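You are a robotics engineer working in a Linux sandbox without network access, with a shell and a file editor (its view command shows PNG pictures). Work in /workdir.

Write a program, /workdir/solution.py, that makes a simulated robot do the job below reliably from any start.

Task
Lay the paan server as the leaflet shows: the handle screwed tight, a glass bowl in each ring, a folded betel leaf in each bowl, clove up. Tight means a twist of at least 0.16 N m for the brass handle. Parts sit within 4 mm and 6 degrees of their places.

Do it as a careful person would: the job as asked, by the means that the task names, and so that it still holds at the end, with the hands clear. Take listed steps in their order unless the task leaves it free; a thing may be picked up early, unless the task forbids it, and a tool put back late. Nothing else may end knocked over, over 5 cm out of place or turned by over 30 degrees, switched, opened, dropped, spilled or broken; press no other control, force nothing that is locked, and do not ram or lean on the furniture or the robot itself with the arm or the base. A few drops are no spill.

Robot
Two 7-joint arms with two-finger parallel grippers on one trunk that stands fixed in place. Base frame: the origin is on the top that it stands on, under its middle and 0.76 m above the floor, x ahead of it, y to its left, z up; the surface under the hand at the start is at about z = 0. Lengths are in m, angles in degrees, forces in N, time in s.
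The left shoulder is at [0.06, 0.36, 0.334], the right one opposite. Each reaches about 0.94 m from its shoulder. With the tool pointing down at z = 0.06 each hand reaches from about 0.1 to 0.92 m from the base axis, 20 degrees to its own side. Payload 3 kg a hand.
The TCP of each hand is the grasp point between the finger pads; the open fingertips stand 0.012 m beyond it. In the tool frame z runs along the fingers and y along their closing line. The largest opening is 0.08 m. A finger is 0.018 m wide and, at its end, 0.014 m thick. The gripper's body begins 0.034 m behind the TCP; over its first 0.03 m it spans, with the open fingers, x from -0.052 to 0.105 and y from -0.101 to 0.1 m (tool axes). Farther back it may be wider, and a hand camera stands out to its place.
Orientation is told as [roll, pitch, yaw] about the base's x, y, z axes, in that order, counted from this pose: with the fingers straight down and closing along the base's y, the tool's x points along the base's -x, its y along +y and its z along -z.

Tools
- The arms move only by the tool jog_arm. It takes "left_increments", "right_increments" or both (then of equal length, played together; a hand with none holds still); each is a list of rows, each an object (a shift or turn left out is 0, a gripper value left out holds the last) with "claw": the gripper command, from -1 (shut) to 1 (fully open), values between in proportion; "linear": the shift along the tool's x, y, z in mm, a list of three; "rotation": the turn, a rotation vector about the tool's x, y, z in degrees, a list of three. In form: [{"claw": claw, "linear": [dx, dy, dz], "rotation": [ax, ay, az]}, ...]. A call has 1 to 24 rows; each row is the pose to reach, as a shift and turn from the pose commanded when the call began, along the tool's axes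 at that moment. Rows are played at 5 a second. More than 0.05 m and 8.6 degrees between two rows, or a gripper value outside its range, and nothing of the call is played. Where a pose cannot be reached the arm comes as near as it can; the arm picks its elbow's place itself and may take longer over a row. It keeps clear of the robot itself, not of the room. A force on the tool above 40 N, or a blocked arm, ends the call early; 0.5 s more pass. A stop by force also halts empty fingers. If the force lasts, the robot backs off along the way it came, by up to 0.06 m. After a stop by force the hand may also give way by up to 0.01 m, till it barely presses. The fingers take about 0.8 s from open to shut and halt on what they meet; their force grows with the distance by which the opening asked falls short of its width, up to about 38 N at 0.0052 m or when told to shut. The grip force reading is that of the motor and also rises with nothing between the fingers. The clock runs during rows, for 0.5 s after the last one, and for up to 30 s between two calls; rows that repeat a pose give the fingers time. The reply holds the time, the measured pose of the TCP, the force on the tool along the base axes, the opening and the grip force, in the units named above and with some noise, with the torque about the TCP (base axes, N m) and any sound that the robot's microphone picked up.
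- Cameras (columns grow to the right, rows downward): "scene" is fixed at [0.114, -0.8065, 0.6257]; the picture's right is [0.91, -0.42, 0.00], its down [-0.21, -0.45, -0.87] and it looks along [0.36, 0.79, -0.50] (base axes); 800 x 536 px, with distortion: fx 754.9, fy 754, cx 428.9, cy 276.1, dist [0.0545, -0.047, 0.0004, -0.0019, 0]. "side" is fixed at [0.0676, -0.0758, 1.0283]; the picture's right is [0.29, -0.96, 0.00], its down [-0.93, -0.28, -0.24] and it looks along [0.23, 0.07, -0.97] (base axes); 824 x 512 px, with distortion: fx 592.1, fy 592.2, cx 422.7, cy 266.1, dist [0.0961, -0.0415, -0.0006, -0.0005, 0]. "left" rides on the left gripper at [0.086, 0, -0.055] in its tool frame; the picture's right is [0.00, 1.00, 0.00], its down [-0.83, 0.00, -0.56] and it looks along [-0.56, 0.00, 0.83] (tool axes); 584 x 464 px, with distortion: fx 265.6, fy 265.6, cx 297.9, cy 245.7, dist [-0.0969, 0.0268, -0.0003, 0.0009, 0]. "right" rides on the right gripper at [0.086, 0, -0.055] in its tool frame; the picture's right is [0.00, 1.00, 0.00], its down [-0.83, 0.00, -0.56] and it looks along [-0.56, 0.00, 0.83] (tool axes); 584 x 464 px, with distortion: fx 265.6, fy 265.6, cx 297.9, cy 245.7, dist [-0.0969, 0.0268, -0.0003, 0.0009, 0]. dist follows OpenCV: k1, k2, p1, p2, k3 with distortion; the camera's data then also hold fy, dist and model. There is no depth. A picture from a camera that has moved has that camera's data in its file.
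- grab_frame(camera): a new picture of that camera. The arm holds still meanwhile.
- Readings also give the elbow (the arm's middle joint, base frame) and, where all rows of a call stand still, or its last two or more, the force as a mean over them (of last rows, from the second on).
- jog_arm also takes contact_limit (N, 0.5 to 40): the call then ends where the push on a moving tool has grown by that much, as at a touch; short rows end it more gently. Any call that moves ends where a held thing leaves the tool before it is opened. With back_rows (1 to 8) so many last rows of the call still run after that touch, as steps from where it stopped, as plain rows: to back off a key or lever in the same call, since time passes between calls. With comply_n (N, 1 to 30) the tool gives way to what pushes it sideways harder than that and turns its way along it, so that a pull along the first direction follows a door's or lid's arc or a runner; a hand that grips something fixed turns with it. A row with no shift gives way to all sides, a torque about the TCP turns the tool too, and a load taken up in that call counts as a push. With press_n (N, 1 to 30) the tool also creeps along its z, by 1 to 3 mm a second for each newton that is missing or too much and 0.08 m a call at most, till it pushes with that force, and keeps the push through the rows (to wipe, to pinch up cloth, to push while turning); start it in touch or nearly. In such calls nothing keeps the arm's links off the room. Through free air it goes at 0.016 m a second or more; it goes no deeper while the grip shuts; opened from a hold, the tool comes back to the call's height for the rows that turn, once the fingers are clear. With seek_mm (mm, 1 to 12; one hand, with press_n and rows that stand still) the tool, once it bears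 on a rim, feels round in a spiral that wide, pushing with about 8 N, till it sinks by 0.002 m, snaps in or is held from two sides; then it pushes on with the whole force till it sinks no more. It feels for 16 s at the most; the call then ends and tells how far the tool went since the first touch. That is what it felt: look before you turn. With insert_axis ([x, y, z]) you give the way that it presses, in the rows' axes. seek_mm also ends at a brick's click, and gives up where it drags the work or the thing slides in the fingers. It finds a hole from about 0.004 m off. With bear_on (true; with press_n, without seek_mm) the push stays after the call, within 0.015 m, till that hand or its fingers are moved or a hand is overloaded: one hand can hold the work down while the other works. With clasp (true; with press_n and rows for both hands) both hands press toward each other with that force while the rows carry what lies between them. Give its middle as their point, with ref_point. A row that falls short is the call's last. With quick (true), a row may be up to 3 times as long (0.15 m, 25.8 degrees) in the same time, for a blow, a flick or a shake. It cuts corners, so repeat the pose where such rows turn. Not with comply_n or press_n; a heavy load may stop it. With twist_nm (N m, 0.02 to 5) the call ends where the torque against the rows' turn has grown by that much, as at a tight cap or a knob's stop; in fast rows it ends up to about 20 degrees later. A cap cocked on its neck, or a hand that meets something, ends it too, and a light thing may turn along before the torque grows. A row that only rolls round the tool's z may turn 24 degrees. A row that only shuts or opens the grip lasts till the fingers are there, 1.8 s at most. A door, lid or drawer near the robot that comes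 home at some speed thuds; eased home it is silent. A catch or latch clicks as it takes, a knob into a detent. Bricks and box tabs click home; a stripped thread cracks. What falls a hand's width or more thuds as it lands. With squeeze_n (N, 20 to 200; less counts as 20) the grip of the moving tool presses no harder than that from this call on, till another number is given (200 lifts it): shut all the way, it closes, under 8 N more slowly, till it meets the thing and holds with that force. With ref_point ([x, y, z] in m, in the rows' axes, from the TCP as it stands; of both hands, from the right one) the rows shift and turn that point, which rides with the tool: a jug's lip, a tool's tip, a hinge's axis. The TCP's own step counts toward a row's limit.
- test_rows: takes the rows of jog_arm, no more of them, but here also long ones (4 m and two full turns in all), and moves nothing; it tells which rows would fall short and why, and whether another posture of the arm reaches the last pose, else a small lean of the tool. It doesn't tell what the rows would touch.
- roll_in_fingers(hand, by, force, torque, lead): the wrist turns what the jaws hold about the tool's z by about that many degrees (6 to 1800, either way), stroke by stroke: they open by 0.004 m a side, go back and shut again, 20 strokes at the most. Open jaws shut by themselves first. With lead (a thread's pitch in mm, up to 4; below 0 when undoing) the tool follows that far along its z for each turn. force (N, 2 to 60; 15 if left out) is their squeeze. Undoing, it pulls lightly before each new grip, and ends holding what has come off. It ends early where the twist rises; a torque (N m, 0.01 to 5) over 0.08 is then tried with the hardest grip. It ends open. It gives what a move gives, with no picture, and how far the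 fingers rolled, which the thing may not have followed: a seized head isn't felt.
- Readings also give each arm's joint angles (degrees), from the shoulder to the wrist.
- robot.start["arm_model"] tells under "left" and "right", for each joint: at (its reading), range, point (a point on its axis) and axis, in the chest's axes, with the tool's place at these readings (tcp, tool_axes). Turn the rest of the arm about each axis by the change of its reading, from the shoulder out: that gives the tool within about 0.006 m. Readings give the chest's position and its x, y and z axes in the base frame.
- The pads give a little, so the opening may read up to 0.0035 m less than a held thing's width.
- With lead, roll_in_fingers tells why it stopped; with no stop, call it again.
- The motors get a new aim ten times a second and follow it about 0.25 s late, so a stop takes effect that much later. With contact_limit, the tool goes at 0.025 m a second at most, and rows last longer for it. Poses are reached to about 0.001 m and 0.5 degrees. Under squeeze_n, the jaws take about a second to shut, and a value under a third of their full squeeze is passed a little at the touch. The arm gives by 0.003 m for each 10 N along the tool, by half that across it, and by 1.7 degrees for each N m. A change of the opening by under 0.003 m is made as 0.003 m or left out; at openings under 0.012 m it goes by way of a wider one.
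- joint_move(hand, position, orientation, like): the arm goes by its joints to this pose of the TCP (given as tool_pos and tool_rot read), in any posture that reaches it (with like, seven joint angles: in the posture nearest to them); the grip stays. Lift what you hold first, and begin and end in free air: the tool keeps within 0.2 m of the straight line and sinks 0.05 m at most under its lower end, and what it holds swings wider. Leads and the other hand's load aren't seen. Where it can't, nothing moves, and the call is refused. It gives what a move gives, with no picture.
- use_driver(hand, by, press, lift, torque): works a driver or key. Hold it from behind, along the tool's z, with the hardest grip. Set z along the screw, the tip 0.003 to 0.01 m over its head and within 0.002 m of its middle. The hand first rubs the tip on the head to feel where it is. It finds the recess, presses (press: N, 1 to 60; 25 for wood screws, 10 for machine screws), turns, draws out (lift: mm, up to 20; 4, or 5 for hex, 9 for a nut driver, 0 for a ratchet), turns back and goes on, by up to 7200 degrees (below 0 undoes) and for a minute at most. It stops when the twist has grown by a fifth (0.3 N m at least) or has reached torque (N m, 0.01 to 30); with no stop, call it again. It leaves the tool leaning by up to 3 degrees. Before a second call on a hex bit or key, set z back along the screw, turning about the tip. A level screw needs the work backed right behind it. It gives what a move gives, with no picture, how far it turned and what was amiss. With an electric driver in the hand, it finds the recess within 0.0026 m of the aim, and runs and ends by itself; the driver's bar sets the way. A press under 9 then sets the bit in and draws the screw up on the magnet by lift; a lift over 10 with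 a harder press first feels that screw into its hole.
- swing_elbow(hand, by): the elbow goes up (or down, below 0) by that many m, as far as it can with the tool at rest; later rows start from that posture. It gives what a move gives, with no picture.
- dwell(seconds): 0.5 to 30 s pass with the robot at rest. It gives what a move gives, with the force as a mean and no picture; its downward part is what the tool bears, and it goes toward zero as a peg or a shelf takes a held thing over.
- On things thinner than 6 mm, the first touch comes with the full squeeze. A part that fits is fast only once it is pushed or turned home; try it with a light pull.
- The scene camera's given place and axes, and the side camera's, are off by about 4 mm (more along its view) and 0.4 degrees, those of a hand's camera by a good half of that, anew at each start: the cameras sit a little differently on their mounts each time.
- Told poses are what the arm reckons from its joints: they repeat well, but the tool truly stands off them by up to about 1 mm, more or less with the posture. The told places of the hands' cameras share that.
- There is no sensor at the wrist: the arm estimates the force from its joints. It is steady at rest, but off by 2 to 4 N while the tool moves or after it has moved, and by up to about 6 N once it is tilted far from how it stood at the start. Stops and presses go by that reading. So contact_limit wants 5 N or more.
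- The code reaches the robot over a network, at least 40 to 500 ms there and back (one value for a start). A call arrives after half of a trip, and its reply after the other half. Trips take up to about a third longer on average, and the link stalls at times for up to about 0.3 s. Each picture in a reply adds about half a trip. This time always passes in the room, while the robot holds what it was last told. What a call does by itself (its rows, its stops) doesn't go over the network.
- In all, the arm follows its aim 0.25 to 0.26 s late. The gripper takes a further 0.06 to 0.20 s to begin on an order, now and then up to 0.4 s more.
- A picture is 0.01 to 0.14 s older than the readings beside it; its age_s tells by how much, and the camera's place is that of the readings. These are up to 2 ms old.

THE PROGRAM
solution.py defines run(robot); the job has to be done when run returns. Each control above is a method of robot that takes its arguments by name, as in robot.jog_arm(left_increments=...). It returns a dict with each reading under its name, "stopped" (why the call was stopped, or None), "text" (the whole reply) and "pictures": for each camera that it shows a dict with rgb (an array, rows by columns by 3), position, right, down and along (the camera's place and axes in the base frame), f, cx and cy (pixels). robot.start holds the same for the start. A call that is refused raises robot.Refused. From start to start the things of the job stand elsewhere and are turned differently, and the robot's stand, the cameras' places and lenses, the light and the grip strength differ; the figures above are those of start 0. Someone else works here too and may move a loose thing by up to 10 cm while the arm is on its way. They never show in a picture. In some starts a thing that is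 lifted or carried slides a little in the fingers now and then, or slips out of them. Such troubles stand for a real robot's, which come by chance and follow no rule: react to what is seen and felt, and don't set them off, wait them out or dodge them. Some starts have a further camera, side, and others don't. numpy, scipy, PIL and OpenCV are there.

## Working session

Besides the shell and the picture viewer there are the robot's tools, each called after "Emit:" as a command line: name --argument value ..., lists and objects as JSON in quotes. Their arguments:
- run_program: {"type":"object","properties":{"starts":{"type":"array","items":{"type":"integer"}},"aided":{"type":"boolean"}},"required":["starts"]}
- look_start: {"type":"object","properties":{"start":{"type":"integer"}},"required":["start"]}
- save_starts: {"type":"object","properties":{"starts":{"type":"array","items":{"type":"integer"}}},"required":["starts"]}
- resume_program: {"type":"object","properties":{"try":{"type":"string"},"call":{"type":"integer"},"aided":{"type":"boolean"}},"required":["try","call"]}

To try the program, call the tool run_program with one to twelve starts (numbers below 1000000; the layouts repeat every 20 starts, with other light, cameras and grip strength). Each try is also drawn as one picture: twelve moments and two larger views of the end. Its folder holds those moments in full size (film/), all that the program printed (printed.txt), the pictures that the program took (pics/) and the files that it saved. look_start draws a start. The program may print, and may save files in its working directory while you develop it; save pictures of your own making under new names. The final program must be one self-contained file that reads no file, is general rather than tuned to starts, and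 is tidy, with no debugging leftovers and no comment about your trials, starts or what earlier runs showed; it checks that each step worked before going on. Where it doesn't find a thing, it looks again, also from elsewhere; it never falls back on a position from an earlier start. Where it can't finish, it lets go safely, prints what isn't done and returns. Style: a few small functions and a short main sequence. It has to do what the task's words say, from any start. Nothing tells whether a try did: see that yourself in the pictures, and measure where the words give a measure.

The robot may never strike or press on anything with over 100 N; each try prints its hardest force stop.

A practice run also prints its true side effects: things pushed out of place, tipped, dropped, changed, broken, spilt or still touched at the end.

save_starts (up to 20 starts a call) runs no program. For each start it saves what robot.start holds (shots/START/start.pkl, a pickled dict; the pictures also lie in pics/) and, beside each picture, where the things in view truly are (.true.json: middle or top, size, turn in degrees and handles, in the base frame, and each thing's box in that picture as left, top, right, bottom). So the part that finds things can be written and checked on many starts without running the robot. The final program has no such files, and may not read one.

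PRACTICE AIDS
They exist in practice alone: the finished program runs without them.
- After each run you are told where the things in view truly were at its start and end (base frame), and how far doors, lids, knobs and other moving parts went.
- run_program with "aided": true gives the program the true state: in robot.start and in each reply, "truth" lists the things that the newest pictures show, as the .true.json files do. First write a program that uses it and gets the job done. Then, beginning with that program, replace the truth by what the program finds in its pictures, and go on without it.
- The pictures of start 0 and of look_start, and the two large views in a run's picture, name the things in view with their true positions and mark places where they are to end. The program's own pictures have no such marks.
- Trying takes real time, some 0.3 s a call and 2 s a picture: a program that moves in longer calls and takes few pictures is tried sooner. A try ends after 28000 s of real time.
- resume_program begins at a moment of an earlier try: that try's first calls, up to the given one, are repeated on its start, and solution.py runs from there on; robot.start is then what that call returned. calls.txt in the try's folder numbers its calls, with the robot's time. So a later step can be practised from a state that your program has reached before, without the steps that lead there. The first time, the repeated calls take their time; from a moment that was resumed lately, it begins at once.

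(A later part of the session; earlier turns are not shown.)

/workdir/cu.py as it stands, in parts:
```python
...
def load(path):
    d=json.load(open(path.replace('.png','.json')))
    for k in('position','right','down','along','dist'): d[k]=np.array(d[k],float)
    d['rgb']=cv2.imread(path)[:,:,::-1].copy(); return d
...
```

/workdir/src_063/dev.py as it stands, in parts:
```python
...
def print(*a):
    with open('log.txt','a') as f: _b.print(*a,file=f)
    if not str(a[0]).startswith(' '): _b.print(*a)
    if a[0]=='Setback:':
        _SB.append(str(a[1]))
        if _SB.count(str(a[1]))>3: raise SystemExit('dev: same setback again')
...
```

Emit:
run_program --starts '[172,173,174,175,176,177,178,179,180,181,182,183]'

```text
start 172: the program ran to its end; ended at 637 s after 352 calls; force stops 0; side effects: none; picture: runs/075_start172/film.png
truly, at the start (base frame, m): paan server middle [0.32, 0.054, 0.016], turned -89.0 degrees; glass serving bowl middle [0.237, 0.25, 0.035], turned -90.0 degrees; folded betel leaf middle [0.181, -0.143, 0.015], turned -122.0 degrees; glass serving bowl middle [0.355, 0.25, 0.035], turned -50.0 degrees; folded betel leaf middle [0.264, -0.117, 0.02], turned 109.0 degrees; glass serving bowl middle [0.473, 0.25, 0.035], turned -10.0 degrees; folded betel leaf middle [0.347, -0.141, 0.02], turned -135.0 degrees; brass handle middle [0.47, -0.138, 0.071], turned -90.0 degrees; lid middle [0.6, -0.38, 0.093], turned -102.0 degrees; leaflet middle [0.645, 0.037, 0.133], turned -89.0 degrees; honey jar middle [0.6, -0.38, 0.048], turned -102.0 degrees; lid middle [0.56, -0.55, 0.059], turned -12.0 degrees; steel cup of rock sugar middle [0.47, -0.255, 0.02], turned -90.0 degrees; steel cup of cardamom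 pods middle [0.415, -0.335, 0.02], turned -90.0 degrees; food box middle [0.56, -0.55, 0.03], turned -12.0 degrees; steel cup of fennel seeds middle [0.38, -0.25, 0.02], turned -90.0 degrees
truly, at the end (base frame, m): paan server middle [0.32, 0.054, 0.016], turned -89.0 degrees; glass serving bowl middle [0.289, -0.001, 0.043], turned -134.0 degrees; folded betel leaf middle [0.287, 0.107, 0.033], turned -90.0 degrees; glass serving bowl middle [0.382, 0.053, 0.043], turned -80.0 degrees; folded betel leaf middle [0.379, 0.055, 0.033], turned 151.0 degrees; glass serving bowl middle [0.288, 0.109, 0.043], turned -54.0 degrees; folded betel leaf middle [0.289, -0.005, 0.033], turned -90.0 degrees; brass handle middle [0.32, 0.054, 0.082], turned -50.0 degrees; side plate middle [0.31, -0.535, 0.01], turned -90.0 degrees; napkin middle [0.31, 0.685, 0.002], its own corners [[0.233, 0.753, 0.001], [0.232, 0.747, 0.002], [0.237, 0.748, 0.003], [0.239, 0.75, 0.004]], 27% lying open; lid middle [0.56, -0.55, 0.059], turned -12.0 degrees; fresh betel leaf middle [0.399, 0.494, 0.005], its own corners [[0.341, 0.511, 0.004], [0.356, 0.452, 0.006], [0.412, 0.462, 0.005], [0.395, 0.529, 0.004]], 100% lying open; steel thali middle [0.37, 0.46, 0.012], turned -90.0 degrees; fresh betel leaf middle [0.321, 0.455, 0.005], its own corners [[0.297, 0.398, 0.004], [0.355, 0.404, 0.005], [0.324, 0.52, 0.004], [0.321, 0.52, 0.004]], 100% lying open; food box middle [0.56, -0.55, 0.03], turned -12.0 degrees; fresh betel leaf middle [0.397, 0.416, 0.005], its own corners [[0.359, 0.455, 0.005], [0.345, 0.406, 0.006], [0.402, 0.39, 0.005], [0.416, 0.437, 0.004]], 100% lying open
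Setback: the right hand did not get there (stopped in row 8 (right hand): the held thing left the tool; the commanded pose is now the measured one)
Setback: the bowl is not in the fingers
The server is laid.

start 173: the program ran to its end; ended at 580 s after 333 calls; force stops 0; side effects: none; picture: runs/075_start173/film.png
truly, at the start (base frame, m): paan server middle [0.255, 0.005, 0.016], turned -90.0 degrees; glass serving bowl middle [0.187, 0.2, 0.035], turned -90.0 degrees; folded betel leaf middle [0.141, -0.244, 0.018], turned 49.0 degrees; glass serving bowl middle [0.305, 0.2, 0.035], turned -50.0 degrees; folded betel leaf middle [0.433, -0.048, 0.012], turned 155.0 degrees; glass serving bowl middle [0.423, 0.2, 0.035], turned -10.0 degrees; folded betel leaf middle [0.329, -0.189, 0.02], turned 29.0 degrees; brass handle middle [0.405, -0.185, 0.071], turned -90.0 degrees; leaflet middle [0.603, -0.031, 0.133], turned -90.0 degrees; lid middle [0.55, -0.43, 0.093], turned -102.0 degrees; steel cup of cardamom pods middle [0.365, -0.385, 0.02], turned -90.0 degrees; steel cup of rock sugar middle [0.42, -0.305, 0.02], turned -90.0 degrees; steel cup of fennel seeds middle [0.33, -0.3, 0.02], turned -90.0 degrees; honey jar middle [0.55, -0.43, 0.048], turned -102.0 degrees; glass bowl middle [0.635, 0.262, 0.027], turned -1.0 degrees; folded betel leaf piece middle [0.63, 0.262, 0.011], its own corners [[0.623, 0.25, 0.011], [0.622, 0.251, 0.014], [0.643, 0.274, 0.017], [0.646, 0.274, 0.016]], 52% lying open
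truly, at the end (base frame, m): paan server middle [0.255, 0.005, 0.016], turned -90.0 degrees; glass serving bowl middle [0.221, -0.05, 0.043], turned -166.0 degrees; folded betel leaf middle [0.321, 0.006, 0.033], turned 29.0 degrees; glass serving bowl middle [0.319, 0.004, 0.043], turned -65.0 degrees; folded betel leaf middle [0.219, -0.047, 0.034], turned 152.0 degrees; glass serving bowl middle [0.223, 0.059, 0.043], turned -70.0 degrees; folded betel leaf middle [0.225, 0.064, 0.033], turned 29.0 degrees; brass handle middle [0.255, 0.005, 0.082], turned -50.0 degrees; lid middle [0.51, -0.6, 0.059], turned -12.0 degrees; side plate middle [0.26, -0.585, 0.01], turned -90.0 degrees; napkin middle [0.26, 0.635, 0.002], its own corners [[0.183, 0.703, 0.001], [0.182, 0.697, 0.002], [0.187, 0.698, 0.003], [0.189, 0.7, 0.004]], 27% lying open; water jug middle [0.59, 0.61, 0.105], turned -125.0 degrees; food box middle [0.51, -0.6, 0.03], turned -12.0 degrees; lid middle [0.55, -0.43, 0.093], turned -102.0 degrees; fresh betel leaf middle [0.349, 0.444, 0.005], its own corners [[0.291, 0.461, 0.004], [0.306, 0.402, 0.006], [0.362, 0.412, 0.005], [0.345, 0.479, 0.004]], 100% lying open; steel thali middle [0.32, 0.41, 0.012], turned -90.0 degrees
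The server is laid.

start 174: the program ran to its end; ended at 596 s after 295 calls; force stops 0; side effects: none; picture: runs/075_start174/film.png
truly, at the start (base frame, m): paan server middle [0.255, 0.005, 0.016], turned -90.0 degrees; glass serving bowl middle [0.157, 0.201, 0.035], turned -5.0 degrees; folded betel leaf middle [0.194, -0.222, 0.02], turned -87.0 degrees; glass serving bowl middle [0.305, 0.2, 0.035], turned -50.0 degrees; folded betel leaf middle [0.263, -0.217, 0.02], turned 47.0 degrees; glass serving bowl middle [0.423, 0.2, 0.035], turned -10.0 degrees; folded betel leaf middle [0.335, -0.19, 0.02], turned 31.0 degrees; brass handle middle [0.411, -0.184, 0.071], turned -88.0 degrees; leaflet middle [0.602, -0.027, 0.133], turned -90.0 degrees; lid middle [0.55, -0.43, 0.093], turned -102.0 degrees; steel cup of cardamom pods middle [0.365, -0.385, 0.02], turned -90.0 degrees; lid middle [0.51, -0.6, 0.059], turned -12.0 degrees; side plate middle [0.26, -0.585, 0.01], turned -90.0 degrees; honey jar middle [0.55, -0.43, 0.048], turned -102.0 degrees; steel cup of fennel seeds middle [0.33, -0.3, 0.02], turned -90.0 degrees; food box middle [0.51, -0.6, 0.03], turned -12.0 degrees
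truly, at the end (base frame, m): paan server middle [0.255, 0.005, 0.016], turned -90.0 degrees; glass serving bowl middle [0.221, -0.05, 0.043], turned -81.0 degrees; folded betel leaf middle [0.226, 0.063, 0.033], turned 26.0 degrees; glass serving bowl middle [0.318, 0.006, 0.043], turned -64.0 degrees; folded betel leaf middle [0.322, 0.008, 0.033], turned 30.0 degrees; glass serving bowl middle [0.222, 0.062, 0.043], turned -70.0 degrees; folded betel leaf middle [0.227, -0.048, 0.033], turned 30.0 degrees; brass handle middle [0.255, 0.005, 0.082], turned -46.0 degrees; lid middle [0.51, -0.6, 0.059], turned -12.0 degrees; side plate middle [0.26, -0.585, 0.01], turned -90.0 degrees; napkin middle [0.26, 0.635, 0.002], its own corners [[0.183, 0.703, 0.001], [0.182, 0.697, 0.002], [0.187, 0.698, 0.003], [0.189, 0.7, 0.004]], 27% lying open; water jug middle [0.59, 0.61, 0.105], turned -125.0 degrees; food box middle [0.51, -0.6, 0.03], turned -12.0 degrees; lid middle [0.55, -0.43, 0.093], turned -102.0 degrees; fresh betel leaf middle [0.349, 0.444, 0.005], its own corners [[0.291, 0.461, 0.004], [0.306, 0.402, 0.006], [0.362, 0.412, 0.005], [0.345, 0.479, 0.004]], 100% lying open; steel thali middle [0.32, 0.41, 0.012], turned -90.0 degrees
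The server is laid.

start 175: the program ran to its end; ended at 542 s after 266 calls; force stops 0; side effects: none; picture: runs/075_start175/film.png
truly, at the start (base frame, m): paan server middle [0.305, 0.005, 0.016], turned -90.0 degrees; glass serving bowl middle [0.237, 0.2, 0.035], turned -90.0 degrees; folded betel leaf middle [0.218, -0.174, 0.02], turned 69.0 degrees; glass serving bowl middle [0.355, 0.2, 0.035], turned -50.0 degrees; folded betel leaf middle [0.322, -0.156, 0.02], turned -60.0 degrees; glass serving bowl middle [0.473, 0.2, 0.035], turned -10.0 degrees; folded betel leaf middle [0.49, -0.131, 0.02], turned 104.0 degrees; brass handle middle [0.475, -0.182, 0.071], turned -88.0 degrees; leaflet middle [0.653, -0.045, 0.133], turned -91.0 degrees; lid middle [0.6, -0.43, 0.093], turned -102.0 degrees; steel cup of cardamom pods middle [0.415, -0.385, 0.02], turned -90.0 degrees; steel cup of rock sugar middle [0.47, -0.305, 0.02], turned -90.0 degrees; honey jar middle [0.6, -0.43, 0.048], turned -102.0 degrees; steel cup of fennel seeds middle [0.38, -0.3, 0.02], turned -90.0 degrees; glass bowl middle [0.699, 0.26, 0.027], turned 1.0 degrees; lid middle [0.56, -0.6, 0.059], turned -12.0 degrees
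truly, at the end (base frame, m): paan server middle [0.305, 0.005, 0.016], turned -90.0 degrees; glass serving bowl middle [0.275, -0.048, 0.043], turned -135.0 degrees; folded betel leaf middle [0.277, 0.061, 0.033], turned 31.0 degrees; glass serving bowl middle [0.368, 0.003, 0.043], turned -64.0 degrees; folded betel leaf middle [0.368, -0.001, 0.033], turned -90.0 degrees; glass serving bowl middle [0.274, 0.058, 0.043], turned 2.0 degrees; folded betel leaf middle [0.27, -0.048, 0.033], turned 150.0 degrees; brass handle middle [0.305, 0.005, 0.082], turned -57.0 degrees; side plate middle [0.31, -0.585, 0.01], turned -90.0 degrees; napkin middle [0.31, 0.635, 0.002], its own corners [[0.233, 0.703, 0.001], [0.232, 0.697, 0.002], [0.237, 0.698, 0.003], [0.239, 0.7, 0.004]], 27% lying open; lid middle [0.56, -0.6, 0.059], turned -12.0 degrees; fresh betel leaf middle [0.399, 0.444, 0.005], its own corners [[0.341, 0.461, 0.004], [0.356, 0.402, 0.006], [0.412, 0.412, 0.005], [0.395, 0.479, 0.004]], 100% lying open; food box middle [0.56, -0.6, 0.03], turned -12.0 degrees; water jug middle [0.64, 0.61, 0.105], turned -125.0 degrees; steel thali middle [0.37, 0.41, 0.012], turned -90.0 degrees; lid middle [0.6, -0.43, 0.093], turned -102.0 degrees
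The server is laid.

start 176: the program ran to its end; ended at 571 s after 298 calls; force stops 0; side effects: none; picture: runs/075_start176/film.png
truly, at the start (base frame, m): paan server middle [0.316, 0.147, 0.016], turned -89.0 degrees; glass serving bowl middle [0.237, 0.35, 0.035], turned -90.0 degrees; folded betel leaf middle [0.246, -0.078, 0.02], turned 109.0 degrees; glass serving bowl middle [0.355, 0.35, 0.035], turned -50.0 degrees; folded betel leaf middle [0.319, -0.033, 0.02], turned -18.0 degrees; glass serving bowl middle [0.473, 0.35, 0.035], turned -10.0 degrees; folded betel leaf middle [0.394, -0.042, 0.02], turned 29.0 degrees; brass handle middle [0.47, -0.038, 0.071], turned -90.0 degrees; lid middle [0.6, -0.28, 0.093], turned -102.0 degrees; honey jar middle [0.6, -0.28, 0.048], turned -102.0 degrees; steel cup of rock sugar middle [0.47, -0.155, 0.02], turned -90.0 degrees; leaflet middle [0.651, 0.107, 0.133], turned -90.0 degrees; steel cup of cardamom pods middle [0.415, -0.235, 0.02], turned -90.0 degrees; steel cup of fennel seeds middle [0.38, -0.15, 0.02], turned -90.0 degrees; bowl board middle [0.355, 0.35, 0.004], turned -90.0 degrees; glass bowl middle [0.676, 0.4, 0.027], turned -4.0 degrees
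truly, at the end (base frame, m): paan server middle [0.316, 0.147, 0.016], turned -89.0 degrees; glass serving bowl middle [0.286, 0.091, 0.043], turned 177.0 degrees; folded betel leaf middle [0.281, 0.203, 0.033], turned 150.0 degrees; glass serving bowl middle [0.38, 0.149, 0.043], turned -65.0 degrees; folded betel leaf middle [0.384, 0.152, 0.033], turned 31.0 degrees; glass serving bowl middle [0.285, 0.201, 0.043], turned -41.0 degrees; folded betel leaf middle [0.29, 0.095, 0.033], turned 31.0 degrees; brass handle middle [0.316, 0.147, 0.082], turned -69.0 degrees; fresh betel leaf middle [0.399, 0.594, 0.005], its own corners [[0.341, 0.611, 0.004], [0.356, 0.552, 0.006], [0.412, 0.562, 0.005], [0.395, 0.629, 0.004]], 100% lying open; steel thali middle [0.37, 0.56, 0.012], turned -90.0 degrees; fresh betel leaf middle [0.321, 0.555, 0.005], its own corners [[0.297, 0.498, 0.004], [0.355, 0.504, 0.005], [0.324, 0.62, 0.004], [0.321, 0.62, 0.004]], 100% lying open; fresh betel leaf middle [0.397, 0.516, 0.005], its own corners [[0.359, 0.555, 0.005], [0.345, 0.506, 0.006], [0.402, 0.49, 0.005], [0.416, 0.537, 0.004]], 100% lying open; napkin middle [0.31, 0.785, 0.002], its own corners [[0.233, 0.853, 0.001], [0.232, 0.847, 0.002], [0.237, 0.848, 0.003], [0.239, 0.85, 0.004]], 27% lying open; side plate middle [0.31, -0.435, 0.01], turned -90.0 degrees; lid middle [0.56, -0.45, 0.059], turned -12.0 degrees; steel tumbler middle [0.615, 0.515, 0.049], turned -90.0 degrees
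The server is laid.

start 177: the program ran to its end; ended at 582 s after 289 calls; force stops 0; side effects: none; picture: runs/075_start177/film.png
truly, at the start (base frame, m): paan server middle [0.31, -0.046, 0.016], turned -90.0 degrees; glass serving bowl middle [0.237, 0.15, 0.035], turned -90.0 degrees; folded betel leaf middle [0.245, -0.28, 0.02], turned 56.0 degrees; glass serving bowl middle [0.355, 0.15, 0.035], turned -50.0 degrees; folded betel leaf middle [0.319, -0.233, 0.02], turned -18.0 degrees; glass serving bowl middle [0.473, 0.15, 0.035], turned -10.0 degrees; folded betel leaf middle [0.419, -0.246, 0.02], turned 90.0 degrees; brass handle middle [0.47, -0.238, 0.071], turned -90.0 degrees; leaflet middle [0.651, -0.086, 0.133], turned -90.0 degrees; lid middle [0.6, -0.48, 0.093], turned -102.0 degrees; lid middle [0.56, -0.65, 0.059], turned -12.0 degrees; steel cup of cardamom pods middle [0.415, -0.435, 0.02], turned -90.0 degrees; honey jar middle [0.6, -0.48, 0.048], turned -102.0 degrees; food box middle [0.56, -0.65, 0.03], turned -12.0 degrees; side plate middle [0.31, -0.635, 0.01], turned -90.0 degrees; steel cup of rock sugar middle [0.47, -0.355, 0.02], turned -90.0 degrees
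truly, at the end (base frame, m): paan server middle [0.31, -0.046, 0.016], turned -90.0 degrees; glass serving bowl middle [0.279, -0.102, 0.043], turned -91.0 degrees; folded betel leaf middle [0.281, 0.012, 0.033], turned 29.0 degrees; glass serving bowl middle [0.373, -0.046, 0.043], turned -66.0 degrees; folded betel leaf middle [0.379, -0.043, 0.033], turned 31.0 degrees; glass serving bowl middle [0.278, 0.01, 0.043], turned -39.0 degrees; folded betel leaf middle [0.284, -0.098, 0.033], turned 31.0 degrees; brass handle middle [0.31, -0.046, 0.082], turned -60.0 degrees; side plate middle [0.31, -0.635, 0.01], turned -90.0 degrees; napkin middle [0.31, 0.585, 0.002], its own corners [[0.233, 0.653, 0.001], [0.232, 0.647, 0.002], [0.237, 0.648, 0.003], [0.239, 0.65, 0.004]], 27% lying open; lid middle [0.56, -0.65, 0.059], turned -12.0 degrees; lid middle [0.6, -0.48, 0.093], turned -102.0 degrees; steel cup of cardamom pods middle [0.415, -0.435, 0.02], turned -90.0 degrees; food box middle [0.56, -0.65, 0.03], turned -12.0 degrees; water jug middle [0.64, 0.56, 0.105], turned -125.0 degrees; fresh betel leaf middle [0.399, 0.394, 0.005], its own corners [[0.341, 0.411, 0.004], [0.356, 0.352, 0.006], [0.412, 0.362, 0.005], [0.395, 0.429, 0.004]], 100% lying open
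The server is laid.

start 178: the program ran to its end; ended at 611 s after 315 calls; force stops 0; side effects: none; picture: runs/075_start178/film.png
truly, at the start (base frame, m): paan server middle [0.305, 0.005, 0.016], turned -90.0 degrees; glass serving bowl middle [0.237, 0.2, 0.035], turned -90.0 degrees; folded betel leaf middle [0.2, -0.187, 0.02], turned -109.0 degrees; glass serving bowl middle [0.355, 0.2, 0.035], turned -50.0 degrees; folded betel leaf middle [0.307, -0.185, 0.02], turned -15.0 degrees; glass serving bowl middle [0.473, 0.2, 0.035], turned -10.0 degrees; folded betel leaf middle [0.398, -0.184, 0.02], turned -154.0 degrees; brass handle middle [0.458, -0.183, 0.071], turned -87.0 degrees; leaflet middle [0.641, -0.048, 0.133], turned -90.0 degrees; glass bowl middle [0.635, 0.254, 0.027], turned -13.0 degrees; lid middle [0.6, -0.43, 0.093], turned -102.0 degrees; pale betel leaf piece middle [0.64, 0.242, 0.005], its own corners [[0.632, 0.241, 0.005], [0.633, 0.244, 0.005], [0.648, 0.245, 0.005], [0.649, 0.242, 0.006]], 100% lying open; folded betel leaf piece middle [0.631, 0.255, 0.011], its own corners [[0.621, 0.244, 0.011], [0.62, 0.245, 0.014], [0.645, 0.264, 0.017], [0.649, 0.262, 0.016]], 52% lying open; dark betel leaf piece middle [0.638, 0.254, 0.006], its own corners [[0.625, 0.239, 0.006], [0.617, 0.253, 0.006], [0.646, 0.269, 0.006], [0.655, 0.246, 0.007]], 100% lying open; pointed betel leaf piece middle [0.647, 0.265, 0.009], its own corners [[0.631, 0.249, 0.005], [0.622, 0.267, 0.006], [0.666, 0.264, 0.018], [0.666, 0.263, 0.017]], 100% lying open; rolled betel leaf piece middle [0.633, 0.273, 0.011], its own corners [[0.619, 0.268, 0.007], [0.618, 0.27, 0.009], [0.645, 0.283, 0.017], [0.647, 0.28, 0.013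]], 37% lying open
truly, at the end (base frame, m): paan server middle [0.305, 0.005, 0.016], turned -90.0 degrees; glass serving bowl middle [0.271, -0.05, 0.043], turned -135.0 degrees; folded betel leaf middle [0.278, 0.06, 0.033], turned 29.0 degrees; glass serving bowl middle [0.368, 0.004, 0.043], turned -69.0 degrees; folded betel leaf middle [0.374, 0.006, 0.033], turned 30.0 degrees; glass serving bowl middle [0.274, 0.059, 0.043], turned 3.0 degrees; folded betel leaf middle [0.268, -0.047, 0.033], turned 150.0 degrees; brass handle middle [0.305, 0.005, 0.082], turned -54.0 degrees; side plate middle [0.31, -0.585, 0.01], turned -90.0 degrees; napkin middle [0.31, 0.635, 0.002], its own corners [[0.233, 0.703, 0.001], [0.232, 0.697, 0.002], [0.237, 0.698, 0.003], [0.239, 0.7, 0.004]], 27% lying open; lid middle [0.56, -0.6, 0.059], turned -12.0 degrees; fresh betel leaf middle [0.399, 0.444, 0.005], its own corners [[0.341, 0.461, 0.004], [0.356, 0.402, 0.006], [0.412, 0.412, 0.005], [0.395, 0.479, 0.004]], 100% lying open; food box middle [0.56, -0.6, 0.03], turned -12.0 degrees; water jug middle [0.64, 0.61, 0.105], turned -125.0 degrees; steel thali middle [0.37, 0.41, 0.012], turned -90.0 degrees; lid middle [0.6, -0.43, 0.093], turned -102.0 degrees
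Setback: the leaf is not where it was expected
The server is laid.

start 179: the program ran to its end; ended at 661 s after 355 calls; force stops 0; side effects: none; picture: runs/075_start179/film.png
truly, at the start (base frame, m): paan server middle [0.305, 0.105, 0.016], turned -90.0 degrees; glass serving bowl middle [0.237, 0.3, 0.035], turned -90.0 degrees; folded betel leaf middle [0.207, -0.123, 0.02], turned -171.0 degrees; glass serving bowl middle [0.355, 0.3, 0.035], turned -50.0 degrees; folded betel leaf middle [0.312, -0.053, 0.02], turned -160.0 degrees; glass serving bowl middle [0.485, 0.264, 0.035], turned 92.0 degrees; folded betel leaf middle [0.405, -0.067, 0.02], turned 177.0 degrees; brass handle middle [0.466, -0.08, 0.071], turned -89.0 degrees; lid middle [0.6, -0.33, 0.093], turned -102.0 degrees; honey jar middle [0.6, -0.33, 0.048], turned -102.0 degrees; lid middle [0.56, -0.5, 0.059], turned -12.0 degrees; steel cup of rock sugar middle [0.47, -0.205, 0.02], turned -90.0 degrees; leaflet middle [0.643, 0.07, 0.133], turned -90.0 degrees; steel cup of cardamom pods middle [0.415, -0.285, 0.02], turned -90.0 degrees; food box middle [0.56, -0.5, 0.03], turned -12.0 degrees; glass bowl middle [0.684, 0.347, 0.027], turned -3.0 degrees
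truly, at the end (base frame, m): paan server middle [0.305, 0.105, 0.016], turned -90.0 degrees; glass serving bowl middle [0.272, 0.049, 0.043], turned -164.0 degrees; folded betel leaf middle [0.272, 0.154, 0.033], turned -90.0 degrees; glass serving bowl middle [0.368, 0.103, 0.043], turned -64.0 degrees; folded betel leaf middle [0.367, 0.101, 0.033], turned -92.0 degrees; glass serving bowl middle [0.272, 0.158, 0.043], turned 105.0 degrees; folded betel leaf middle [0.267, 0.052, 0.033], turned 150.0 degrees; brass handle middle [0.305, 0.105, 0.082], turned -59.0 degrees; fresh betel leaf middle [0.399, 0.544, 0.005], its own corners [[0.341, 0.561, 0.004], [0.356, 0.502, 0.006], [0.412, 0.512, 0.005], [0.395, 0.579, 0.004]], 100% lying open; steel thali middle [0.37, 0.51, 0.012], turned -90.0 degrees; napkin middle [0.31, 0.735, 0.002], its own corners [[0.233, 0.803, 0.001], [0.232, 0.797, 0.002], [0.237, 0.798, 0.003], [0.239, 0.8, 0.004]], 27% lying open; fresh betel leaf middle [0.321, 0.505, 0.005], its own corners [[0.297, 0.448, 0.004], [0.355, 0.454, 0.005], [0.324, 0.57, 0.004], [0.321, 0.57, 0.004]], 100% lying open; side plate middle [0.31, -0.485, 0.01], turned -90.0 degrees; fresh betel leaf middle [0.397, 0.466, 0.005], its own corners [[0.359, 0.505, 0.005], [0.345, 0.456, 0.006], [0.402, 0.44, 0.005], [0.416, 0.487, 0.004]], 100% lying open; lid middle [0.56, -0.5, 0.059], turned -12.0 degrees; food box middle [0.56, -0.5, 0.03], turned -12.0 degrees
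Setback: the leaf is not where it was expected
The server is laid.

start 180: the program ran to its end; ended at 595 s after 266 calls; force stops 0; side effects: none; picture: runs/075_start180/film.png
truly, at the start (base frame, m): paan server middle [0.305, 0.005, 0.016], turned -90.0 degrees; glass serving bowl middle [0.237, 0.2, 0.035], turned -90.0 degrees; folded betel leaf middle [0.273, -0.147, 0.02], turned 110.0 degrees; glass serving bowl middle [0.355, 0.2, 0.035], turned -50.0 degrees; folded betel leaf middle [0.344, -0.209, 0.02], turned 120.0 degrees; glass serving bowl middle [0.473, 0.2, 0.035], turned -10.0 degrees; folded betel leaf middle [0.456, -0.121, 0.015], turned 156.0 degrees; brass handle middle [0.47, -0.188, 0.071], turned -90.0 degrees; lid middle [0.6, -0.43, 0.093], turned -102.0 degrees; leaflet middle [0.649, -0.016, 0.133], turned -88.0 degrees; honey jar middle [0.6, -0.43, 0.048], turned -102.0 degrees; lid middle [0.56, -0.6, 0.059], turned -12.0 degrees; steel cup of cardamom pods middle [0.415, -0.385, 0.02], turned -90.0 degrees; food box middle [0.56, -0.6, 0.03], turned -12.0 degrees; steel cup of rock sugar middle [0.47, -0.305, 0.02], turned -90.0 degrees; steel cup of fennel seeds middle [0.38, -0.3, 0.02], turned -90.0 degrees
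truly, at the end (base frame, m): paan server middle [0.305, 0.005, 0.016], turned -90.0 degrees; glass serving bowl middle [0.272, -0.051, 0.043], turned -135.0 degrees; folded betel leaf middle [0.269, 0.061, 0.033], turned 149.0 degrees; glass serving bowl middle [0.368, 0.003, 0.043], turned -63.0 degrees; folded betel leaf middle [0.362, 0.006, 0.033], turned 150.0 degrees; glass serving bowl middle [0.274, 0.057, 0.043], turned 4.0 degrees; folded betel leaf middle [0.267, -0.047, 0.033], turned 150.0 degrees; brass handle middle [0.305, 0.005, 0.082], turned -59.0 degrees; side plate middle [0.31, -0.585, 0.01], turned -90.0 degrees; napkin middle [0.31, 0.635, 0.002], its own corners [[0.233, 0.703, 0.001], [0.232, 0.697, 0.002], [0.237, 0.698, 0.003], [0.239, 0.7, 0.004]], 27% lying open; lid middle [0.56, -0.6, 0.059], turned -12.0 degrees; fresh betel leaf middle [0.399, 0.444, 0.005], its own corners [[0.341, 0.461, 0.004], [0.356, 0.402, 0.006], [0.412, 0.412, 0.005], [0.395, 0.479, 0.004]], 100% lying open; food box middle [0.56, -0.6, 0.03], turned -12.0 degrees; water jug middle [0.64, 0.61, 0.105], turned -125.0 degrees; steel thali middle [0.37, 0.41, 0.012], turned -90.0 degrees; lid middle [0.6, -0.43, 0.093], turned -102.0 degrees
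The server is laid.

start 181: the program ran to its end; ended at 587 s after 309 calls; force stops 0; side effects: none; picture: runs/075_start181/film.png
truly, at the start (base frame, m): paan server middle [0.255, 0.005, 0.016], turned -90.0 degrees; glass serving bowl middle [0.187, 0.2, 0.035], turned -90.0 degrees; folded betel leaf middle [0.13, -0.153, 0.015], turned 174.0 degrees; glass serving bowl middle [0.305, 0.2, 0.035], turned -50.0 degrees; folded betel leaf middle [0.269, -0.183, 0.02], turned -18.0 degrees; glass serving bowl middle [0.423, 0.2, 0.035], turned -10.0 degrees; folded betel leaf middle [0.344, -0.192, 0.02], turned 29.0 degrees; brass handle middle [0.42, -0.188, 0.071], turned -90.0 degrees; leaflet middle [0.593, -0.03, 0.133], turned -90.0 degrees; lid middle [0.55, -0.43, 0.093], turned -102.0 degrees; steel cup of cardamom pods middle [0.365, -0.385, 0.02], turned -90.0 degrees; steel cup of rock sugar middle [0.42, -0.305, 0.02], turned -90.0 degrees; steel cup of fennel seeds middle [0.33, -0.3, 0.02], turned -90.0 degrees; honey jar middle [0.55, -0.43, 0.048], turned -102.0 degrees; lid middle [0.51, -0.6, 0.059], turned -12.0 degrees; side plate middle [0.26, -0.585, 0.01], turned -90.0 degrees
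truly, at the end (base frame, m): paan server middle [0.255, 0.005, 0.016], turned -90.0 degrees; glass serving bowl middle [0.22, -0.05, 0.044], turned -166.0 degrees; folded betel leaf middle [0.223, 0.057, 0.033], turned -89.0 degrees; glass serving bowl middle [0.317, 0.005, 0.043], turned -68.0 degrees; folded betel leaf middle [0.32, 0.008, 0.033], turned 30.0 degrees; glass serving bowl middle [0.222, 0.061, 0.043], turned -71.0 degrees; folded betel leaf middle [0.226, -0.047, 0.034], turned 30.0 degrees; brass handle middle [0.255, 0.005, 0.082], turned -49.0 degrees; lid middle [0.51, -0.6, 0.059], turned -12.0 degrees; side plate middle [0.26, -0.585, 0.01], turned -90.0 degrees; food box middle [0.51, -0.6, 0.03], turned -12.0 degrees; lid middle [0.55, -0.43, 0.093], turned -102.0 degrees; fresh betel leaf middle [0.349, 0.444, 0.005], its own corners [[0.291, 0.461, 0.004], [0.306, 0.402, 0.006], [0.362, 0.412, 0.005], [0.345, 0.479, 0.004]], 100% lying open; steel thali middle [0.32, 0.41, 0.012], turned -90.0 degrees; steel cup of cardamom pods middle [0.365, -0.385, 0.02], turned -90.0 degrees; honey jar middle [0.55, -0.43, 0.048], turned -102.0 degrees
The server is laid.

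start 182: the program ran to its end; ended at 557 s after 261 calls; force stops 0; side effects: none; picture: runs/075_start182/film.png
truly, at the start (base frame, m): paan server middle [0.255, 0.005, 0.016], turned -90.0 degrees; glass serving bowl middle [0.187, 0.2, 0.035], turned -90.0 degrees; folded betel leaf middle [0.179, -0.161, 0.02], turned 101.0 degrees; glass serving bowl middle [0.305, 0.2, 0.035], turned -50.0 degrees; folded betel leaf middle [0.335, -0.215, 0.02], turned 84.0 degrees; glass serving bowl middle [0.423, 0.2, 0.035], turned -10.0 degrees; folded betel leaf middle [0.359, -0.153, 0.02], turned -4.0 degrees; brass handle middle [0.42, -0.188, 0.071], turned -90.0 degrees; lid middle [0.55, -0.43, 0.093], turned -102.0 degrees; lid middle [0.51, -0.6, 0.059], turned -12.0 degrees; honey jar middle [0.55, -0.43, 0.048], turned -102.0 degrees; leaflet middle [0.595, -0.021, 0.133], turned -91.0 degrees; food box middle [0.51, -0.6, 0.03], turned -12.0 degrees; steel cup of cardamom pods middle [0.365, -0.385, 0.02], turned -90.0 degrees; steel cup of rock sugar middle [0.42, -0.305, 0.02], turned -90.0 degrees; steel cup of fennel seeds middle [0.33, -0.3, 0.02], turned -90.0 degrees
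truly, at the end (base frame, m): paan server middle [0.255, 0.005, 0.016], turned -90.0 degrees; glass serving bowl middle [0.224, -0.05, 0.043], turned -166.0 degrees; folded betel leaf middle [0.221, 0.062, 0.033], turned 149.0 degrees; glass serving bowl middle [0.32, 0.005, 0.043], turned -64.0 degrees; folded betel leaf middle [0.314, 0.007, 0.033], turned 150.0 degrees; glass serving bowl middle [0.224, 0.061, 0.043], turned -69.0 degrees; folded betel leaf middle [0.228, -0.048, 0.033], turned 31.0 degrees; brass handle middle [0.255, 0.005, 0.082], turned -45.0 degrees; lid middle [0.51, -0.6, 0.059], turned -12.0 degrees; side plate middle [0.26, -0.585, 0.01], turned -90.0 degrees; napkin middle [0.26, 0.635, 0.002], its own corners [[0.183, 0.703, 0.001], [0.182, 0.697, 0.002], [0.187, 0.698, 0.003], [0.189, 0.7, 0.004]], 27% lying open; water jug middle [0.59, 0.61, 0.105], turned -125.0 degrees; food box middle [0.51, -0.6, 0.03], turned -12.0 degrees; lid middle [0.55, -0.43, 0.093], turned -102.0 degrees; fresh betel leaf middle [0.349, 0.444, 0.005], its own corners [[0.291, 0.461, 0.004], [0.306, 0.402, 0.006], [0.362, 0.412, 0.005], [0.345, 0.479, 0.004]], 100% lying open; steel thali middle [0.32, 0.41, 0.012], turned -90.0 degrees
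The server is laid.

start 183: the program ran to its end; ended at 671 s after 335 calls; force stops 0; side effects: none; picture: runs/075_start183/film.png
truly, at the start (base frame, m): paan server middle [0.305, 0.105, 0.016], turned -90.0 degrees; glass serving bowl middle [0.237, 0.3, 0.035], turned -90.0 degrees; folded betel leaf middle [0.214, -0.122, 0.02], turned 50.0 degrees; glass serving bowl middle [0.355, 0.3, 0.035], turned -50.0 degrees; folded betel leaf middle [0.322, -0.044, 0.02], turned 79.0 degrees; glass serving bowl middle [0.473, 0.3, 0.035], turned -10.0 degrees; folded betel leaf middle [0.507, -0.023, 0.016], turned -8.0 degrees; brass handle middle [0.47, -0.088, 0.071], turned -90.0 degrees; lid middle [0.6, -0.33, 0.093], turned -102.0 degrees; honey jar middle [0.6, -0.33, 0.048], turned -102.0 degrees; steel cup of rock sugar middle [0.47, -0.205, 0.02], turned -90.0 degrees; glass bowl middle [0.64, 0.348, 0.027], turned 20.0 degrees; folded betel leaf piece middle [0.635, 0.347, 0.011], its own corners [[0.633, 0.332, 0.011], [0.632, 0.333, 0.014], [0.643, 0.362, 0.017], [0.646, 0.363, 0.016]], 52% lying open; rolled betel leaf piece middle [0.628, 0.363, 0.011], its own corners [[0.619, 0.351, 0.007], [0.617, 0.352, 0.009], [0.632, 0.378, 0.017], [0.636, 0.377, 0.013]], 38% lying open; dark betel leaf piece middle [0.642, 0.35, 0.006], its own corners [[0.64, 0.33, 0.006], [0.625, 0.337, 0.006], [0.64, 0.367, 0.006], [0.661, 0.353, 0.007]], 100% lying open; pointed betel leaf piece middle [0.644, 0.364, 0.009], its own corners [[0.639, 0.343, 0.005], [0.621, 0.352, 0.006], [0.66, 0.374, 0.018], [0.661, 0.373, 0.017]], 100% lying open
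truly, at the end (base frame, m): paan server middle [0.305, 0.105, 0.016], turned -90.0 degrees; glass serving bowl middle [0.273, 0.051, 0.043], turned -166.0 degrees; folded betel leaf middle [0.278, 0.163, 0.033], turned 30.0 degrees; glass serving bowl middle [0.368, 0.105, 0.043], turned -70.0 degrees; folded betel leaf middle [0.371, 0.108, 0.033], turned 31.0 degrees; glass serving bowl middle [0.274, 0.16, 0.043], turned 5.0 degrees; folded betel leaf middle [0.277, 0.054, 0.033], turned 29.0 degrees; brass handle middle [0.305, 0.105, 0.082], turned -53.0 degrees; fresh betel leaf middle [0.399, 0.544, 0.005], its own corners [[0.341, 0.561, 0.004], [0.356, 0.502, 0.006], [0.412, 0.512, 0.005], [0.395, 0.579, 0.004]], 100% lying open; steel thali middle [0.37, 0.51, 0.012], turned -90.0 degrees; napkin middle [0.31, 0.735, 0.002], its own corners [[0.233, 0.803, 0.001], [0.232, 0.797, 0.002], [0.237, 0.798, 0.003], [0.239, 0.8, 0.004]], 27% lying open; fresh betel leaf middle [0.321, 0.505, 0.005], its own corners [[0.297, 0.448, 0.004], [0.355, 0.454, 0.005], [0.325, 0.57, 0.004], [0.321, 0.57, 0.004]], 100% lying open; side plate middle [0.31, -0.485, 0.01], turned -90.0 degrees; fresh betel leaf middle [0.397, 0.466, 0.005], its own corners [[0.359, 0.505, 0.005], [0.345, 0.456, 0.006], [0.402, 0.44, 0.005], [0.416, 0.487, 0.004]], 100% lying open; lid middle [0.56, -0.5, 0.059], turned -12.0 degrees; food box middle [0.56, -0.5, 0.03], turned -12.0 degrees
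The server is laid.
```

```bash
cd /workdir && cmp sol_063.py solution.py && echo final && cat > t41.py <<'E'
import numpy as np
D={
172:((320,54,-89),[(289,-1),(382,53),(288,109)],[(287,107,-90),(379,55,151),(289,-5,-90)]),
173:((255,5,-90),[(221,-50),(319,4),(223,59)],[(321,6,29),(219,-47,152),(225,64,29)]),
174:((255,5,-90),[(221,-50),(318,6),(222,62)],[(226,63,26),(322,8,30),(227,-48,30)]),
175:((305,5,-90),[(275,-48),(368,3),(274,58)],[(277,61,31),(368,-1,-90),(270,-48,150)]),
176:((316,147,-89),[(286,91),(380,149),(285,201)],[(281,203,150),(384,152,31),(290,95,31)]),
177:((310,-46,-90),[(279,-102),(373,-46),(278,10)],[(281,12,29),(379,-43,31),(284,-98,31)]),
178:((305,5,-90),[(271,-50),(368,4),(274,59)],[(278,60,29),(374,6,30),(268,-47,150)]),
179:((305,105,-90),[(272,49),(368,103),(272,158)],[(272,154,-90),(367,101,-92),(267,52,150)]),
180:((305,5,-90),[(272,-51),(368,3),(274,57)],[(269,61,149),(362,6,150),(267,-47,150)]),
181:((255,5,-90),[(220,-50),(317,5),(222,61)],[(223,57,-89),(320,8,30),(226,-47,30)]),
182:((255,5,-90),[(224,-50),(320,5),(224,61)],[(221,62,149),(314,7,150),(228,-48,31)]),
183:((305,105,-90),[(273,51),(368,105),(274,160)],[(278,163,30),(371,108,31),(277,54,29)])}
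u=lambda a:np.array([np.cos(np.radians(a)),np.sin(np.radians(a))])
for k,(s,B,L) in D.items():
    R=[np.array(s[:2])+63*u(s[2]+90+a) for a in(0,120,240)]
    d=lambda p:min(np.linalg.norm(p-r) for r in R)
    print(k,'bowls',[round(float(d(np.array(b))),1) for b in B],'leaves',[round(float(d(np.array(l[:2])-4*u(l[2]))),1) for l in L],'yaw',[(l[2]-s[2]-120+60)%120-60 for l in L])
E
python t41.py; ls runs/075_start172/film runs/075_start181/film; sed -n 70,150p runs/075_start172/calls.txt | tr '\n' ';'; ls runs/075_start172/pics/*.png | xargs -n1 basename | tr '\n' ' '
```

```text
final
172 bowls [0.5, 2.3, 1.1] leaves [3.0, 2.1, 0.5] yaw [-1, 0, -1]
173 bowls [2.5, 1.4, 0.8] leaves [1.1, 1.2, 3.2] yaw [-1, 2, -1]
174 bowls [2.5, 1.0, 2.9] leaves [2.0, 1.1, 0.4] yaw [-4, 0, 0]
175 bowls [2.2, 2.0, 1.6] leaves [0.6, 2.0, 0.4] yaw [1, 0, 0]
176 bowls [1.1, 1.4, 1.4] leaves [0.9, 2.4, 1.5] yaw [-1, 0, 0]
177 bowls [1.5, 0.0, 1.5] leaves [1.8, 2.7, 2.1] yaw [-1, 1, 1]
178 bowls [2.5, 1.0, 0.8] leaves [1.8, 2.7, 2.1] yaw [-1, 0, 0]
179 bowls [2.1, 2.0, 2.2] leaves [2.2, 0.9, 3.1] yaw [0, -2, 0]
180 bowls [2.1, 2.0, 2.6] leaves [1.2, 2.7, 3.1] yaw [-1, 0, 0]
181 bowls [3.5, 1.0, 2.1] leaves [1.5, 1.8, 1.1] yaw [1, 0, 0]
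182 bowls [0.7, 2.0, 1.5] leaves [1.0, 0.5, 1.2] yaw [-1, 0, 1]
183 bowls [0.8, 0.0, 0.7] leaves [1.8, 1.0, 1.6] yaw [0, 1, -1]
runs/075_start172/film:
00_0s.png
01_19s.png
02_46s.png
03_73s.png
04_151s.png
05_219s.png
06_275s.png
07_328s.png
08_387s.png
09_457s.png
10_570s.png
11_637s.png

runs/075_start181/film:
00_0s.png
01_19s.png
02_36s.png
03_64s.png
04_81s.png
05_208s.png
06_264s.png
07_317s.png
08_375s.png
09_445s.png
10_527s.png
11_587s.png
70 207.8 s test_rows;71 208.0 s test_rows;72 210.1 s jog_arm;73 213.9 s jog_arm;74 214.0 s grab_frame;75 215.4 s jog_arm;76 217.6 s jog_arm;77 218.9 s jog_arm;78 220.1 s dwell;79 221.8 s jog_arm;80 221.9 s grab_frame;81 222.5 s test_rows;82 226.3 s jog_arm;83 227.2 s jog_arm;84 227.3 s grab_frame;85 227.8 s test_rows;86 228.7 s jog_arm;87 231.4 s jog_arm;88 232.4 s jog_arm;89 234.1 s jog_arm;90 234.2 s grab_frame;91 236.6 s test_rows;92 236.8 s test_rows;93 240.2 s jog_arm;94 244.1 s jog_arm;95 244.2 s grab_frame;96 245.5 s jog_arm;97 247.8 s jog_arm;98 249.0 s jog_arm;99 250.3 s dwell;100 251.9 s jog_arm;101 252.1 s grab_frame;102 252.6 s test_rows;103 254.7 s jog_arm;104 254.8 s test_rows;105 255.7 s jog_arm;106 255.8 s grab_frame;107 256.1 s test_rows;108 259.7 s jog_arm;109 260.0 s test_rows;110 263.3 s jog_arm;111 263.4 s grab_frame;112 263.6 s test_rows;113 265.3 s jog_arm;114 265.4 s grab_frame;115 265.7 s test_rows;116 270.2 s jog_arm;117 271.7 s joint_move;118 271.9 s test_rows;119 274.7 s jog_arm;120 274.9 s grab_frame;121 275.1 s test_rows;122 276.9 s jog_arm;123 277.1 s grab_frame;124 286.8 s test_rows;125 287.0 s test_rows;126 292.5 s jog_arm;127 293.3 s jog_arm;128 297.4 s jog_arm;129 297.5 s grab_frame;130 299.1 s jog_arm;131 301.3 s jog_arm;132 302.6 s jog_arm;133 303.8 s dwell;134 305.5 s jog_arm;135 305.6 s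 grab_frame;136 306.1 s test_rows;137 308.6 s jog_arm;138 309.5 s jog_arm;139 309.6 s grab_frame;140 310.1 s test_rows;141 311.0 s jog_arm;142 313.8 s jog_arm;143 315.1 s jog_arm;144 316.7 s jog_arm;145 316.8 s grab_frame;146 319.1 s test_rows;147 319.3 s test_rows;148 324.5 s jog_arm;149 328.4 s jog_arm;150 328.5 s grab_frame;000_left.png 000_right.png 000_scene.png 000_side.png 011_left.png 015_left.png 018_left.png 022_left.png 025_left.png 035_right.png 038_right.png 042_right.png 045_right.png 049_right.png 055_right.png 063_right.png 066_right.png 075_right.png 083_right.png 089_right.png 096_right.png 100_right.png 107_right.png 113_right.png 119_right.png 124_right.png 130_right.png 133_right.png 140_left.png 143_left.png 150_left.png 156_left.png 161_left.png 167_left.png 173_left.png 179_left.png 183_left.png 190_left.png 193_left.png 196_left.png 200_left.png 205_left.png 213_left.png 220_left.png 225_left.png 235_left.png 239_left.png 245_left.png 254_left.png 258_left.png 268_left.png 272_left.png 278_left.png 290_left.png 294_left.png 304_left.png 308_left.png 318_right.png 322_right.png 327_right.png 359_right.png 362_right.png 371_right.png 375_right.png 379_right.png 383_right.png 
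```

View /workdir/runs/075_start172/film.png

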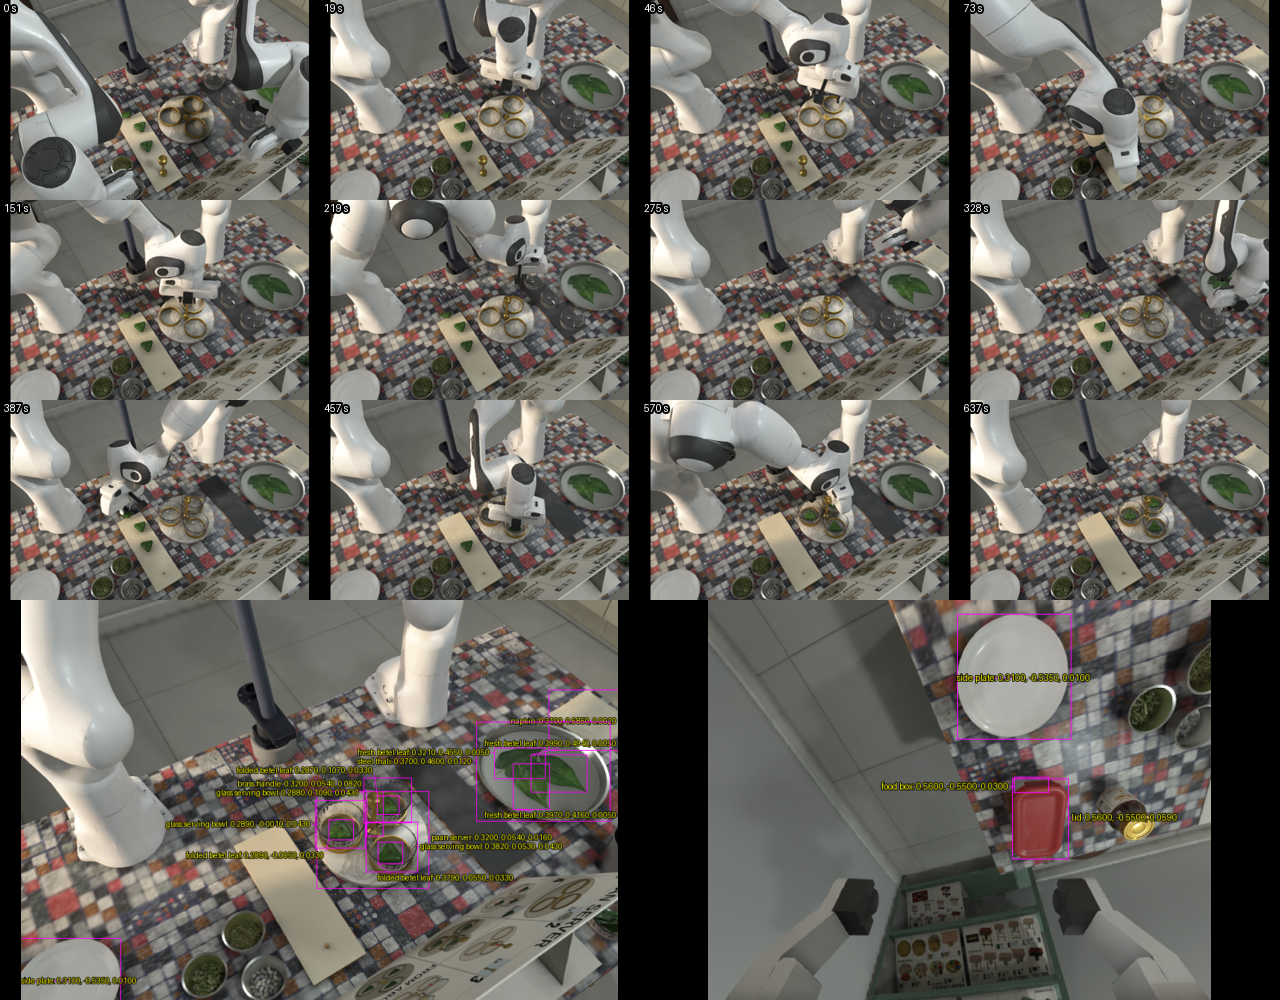

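```bash
cd /workdir && cat > t42.py <<'E'
import glob, json, numpy as np, cv2
from t41 import D
tiles=[]
for k,(s,B,L) in D.items():
    pics=sorted(p for p in glob.glob(f'runs/075_start{k}/pics/*.png') if p.endswith(('left.png','right.png')))
    row=[]
    for l in L:
        best=None
        for p in pics[-6:]:
            c=json.load(open(p[:-4]+'.json'))
            v=np.array([l[0]/1000,l[1]/1000,0.036])-c['position']
            z=v@c['along']; x=v@c['right']/z; y=v@c['down']/z
            r=x*x+y*y; g=1+c['dist'][0]*r+c['dist'][1]*r*r
            px,py=c['cx']+c['f']*x*g,c['cy']+c['f']*y*g
            h=int(0.04*c['f']/z)
            im=cv2.imread(p)
            if z>0.1 and h<px<584-h and h<py<400-h:
                t=im[int(py)-h:int(py)+h,int(px)-h:int(px)+h]
                f=t.astype(int); green=((f[...,1]>f[...,2]+12)&(f[...,1]>f[...,0]+12)).mean()
                if best is None or green>best[0]: best=(green,t)
        row.append(cv2.resize(best[1],(140,140),interpolation=cv2.INTER_CUBIC))
    t=np.hstack(row+[np.zeros((140,8,3),np.uint8)])
    cv2.putText(t,str(k),(3,16),0,0.55,(0,255,255),2)
    tiles.append(t)
cv2.imwrite('v/ends_075.png',np.vstack([np.hstack(tiles[i:i+3]) for i in range(0,12,3)]))
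E
python t42.py >/dev/null && echo ok
```

```text
ok
```

View /workdir/v/ends_075.png

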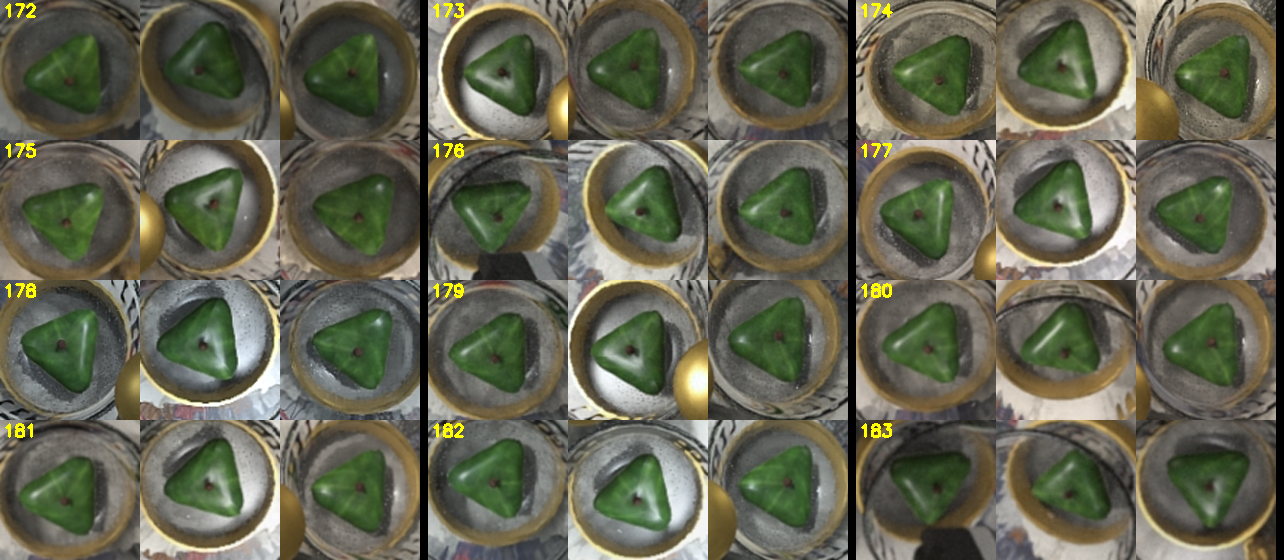

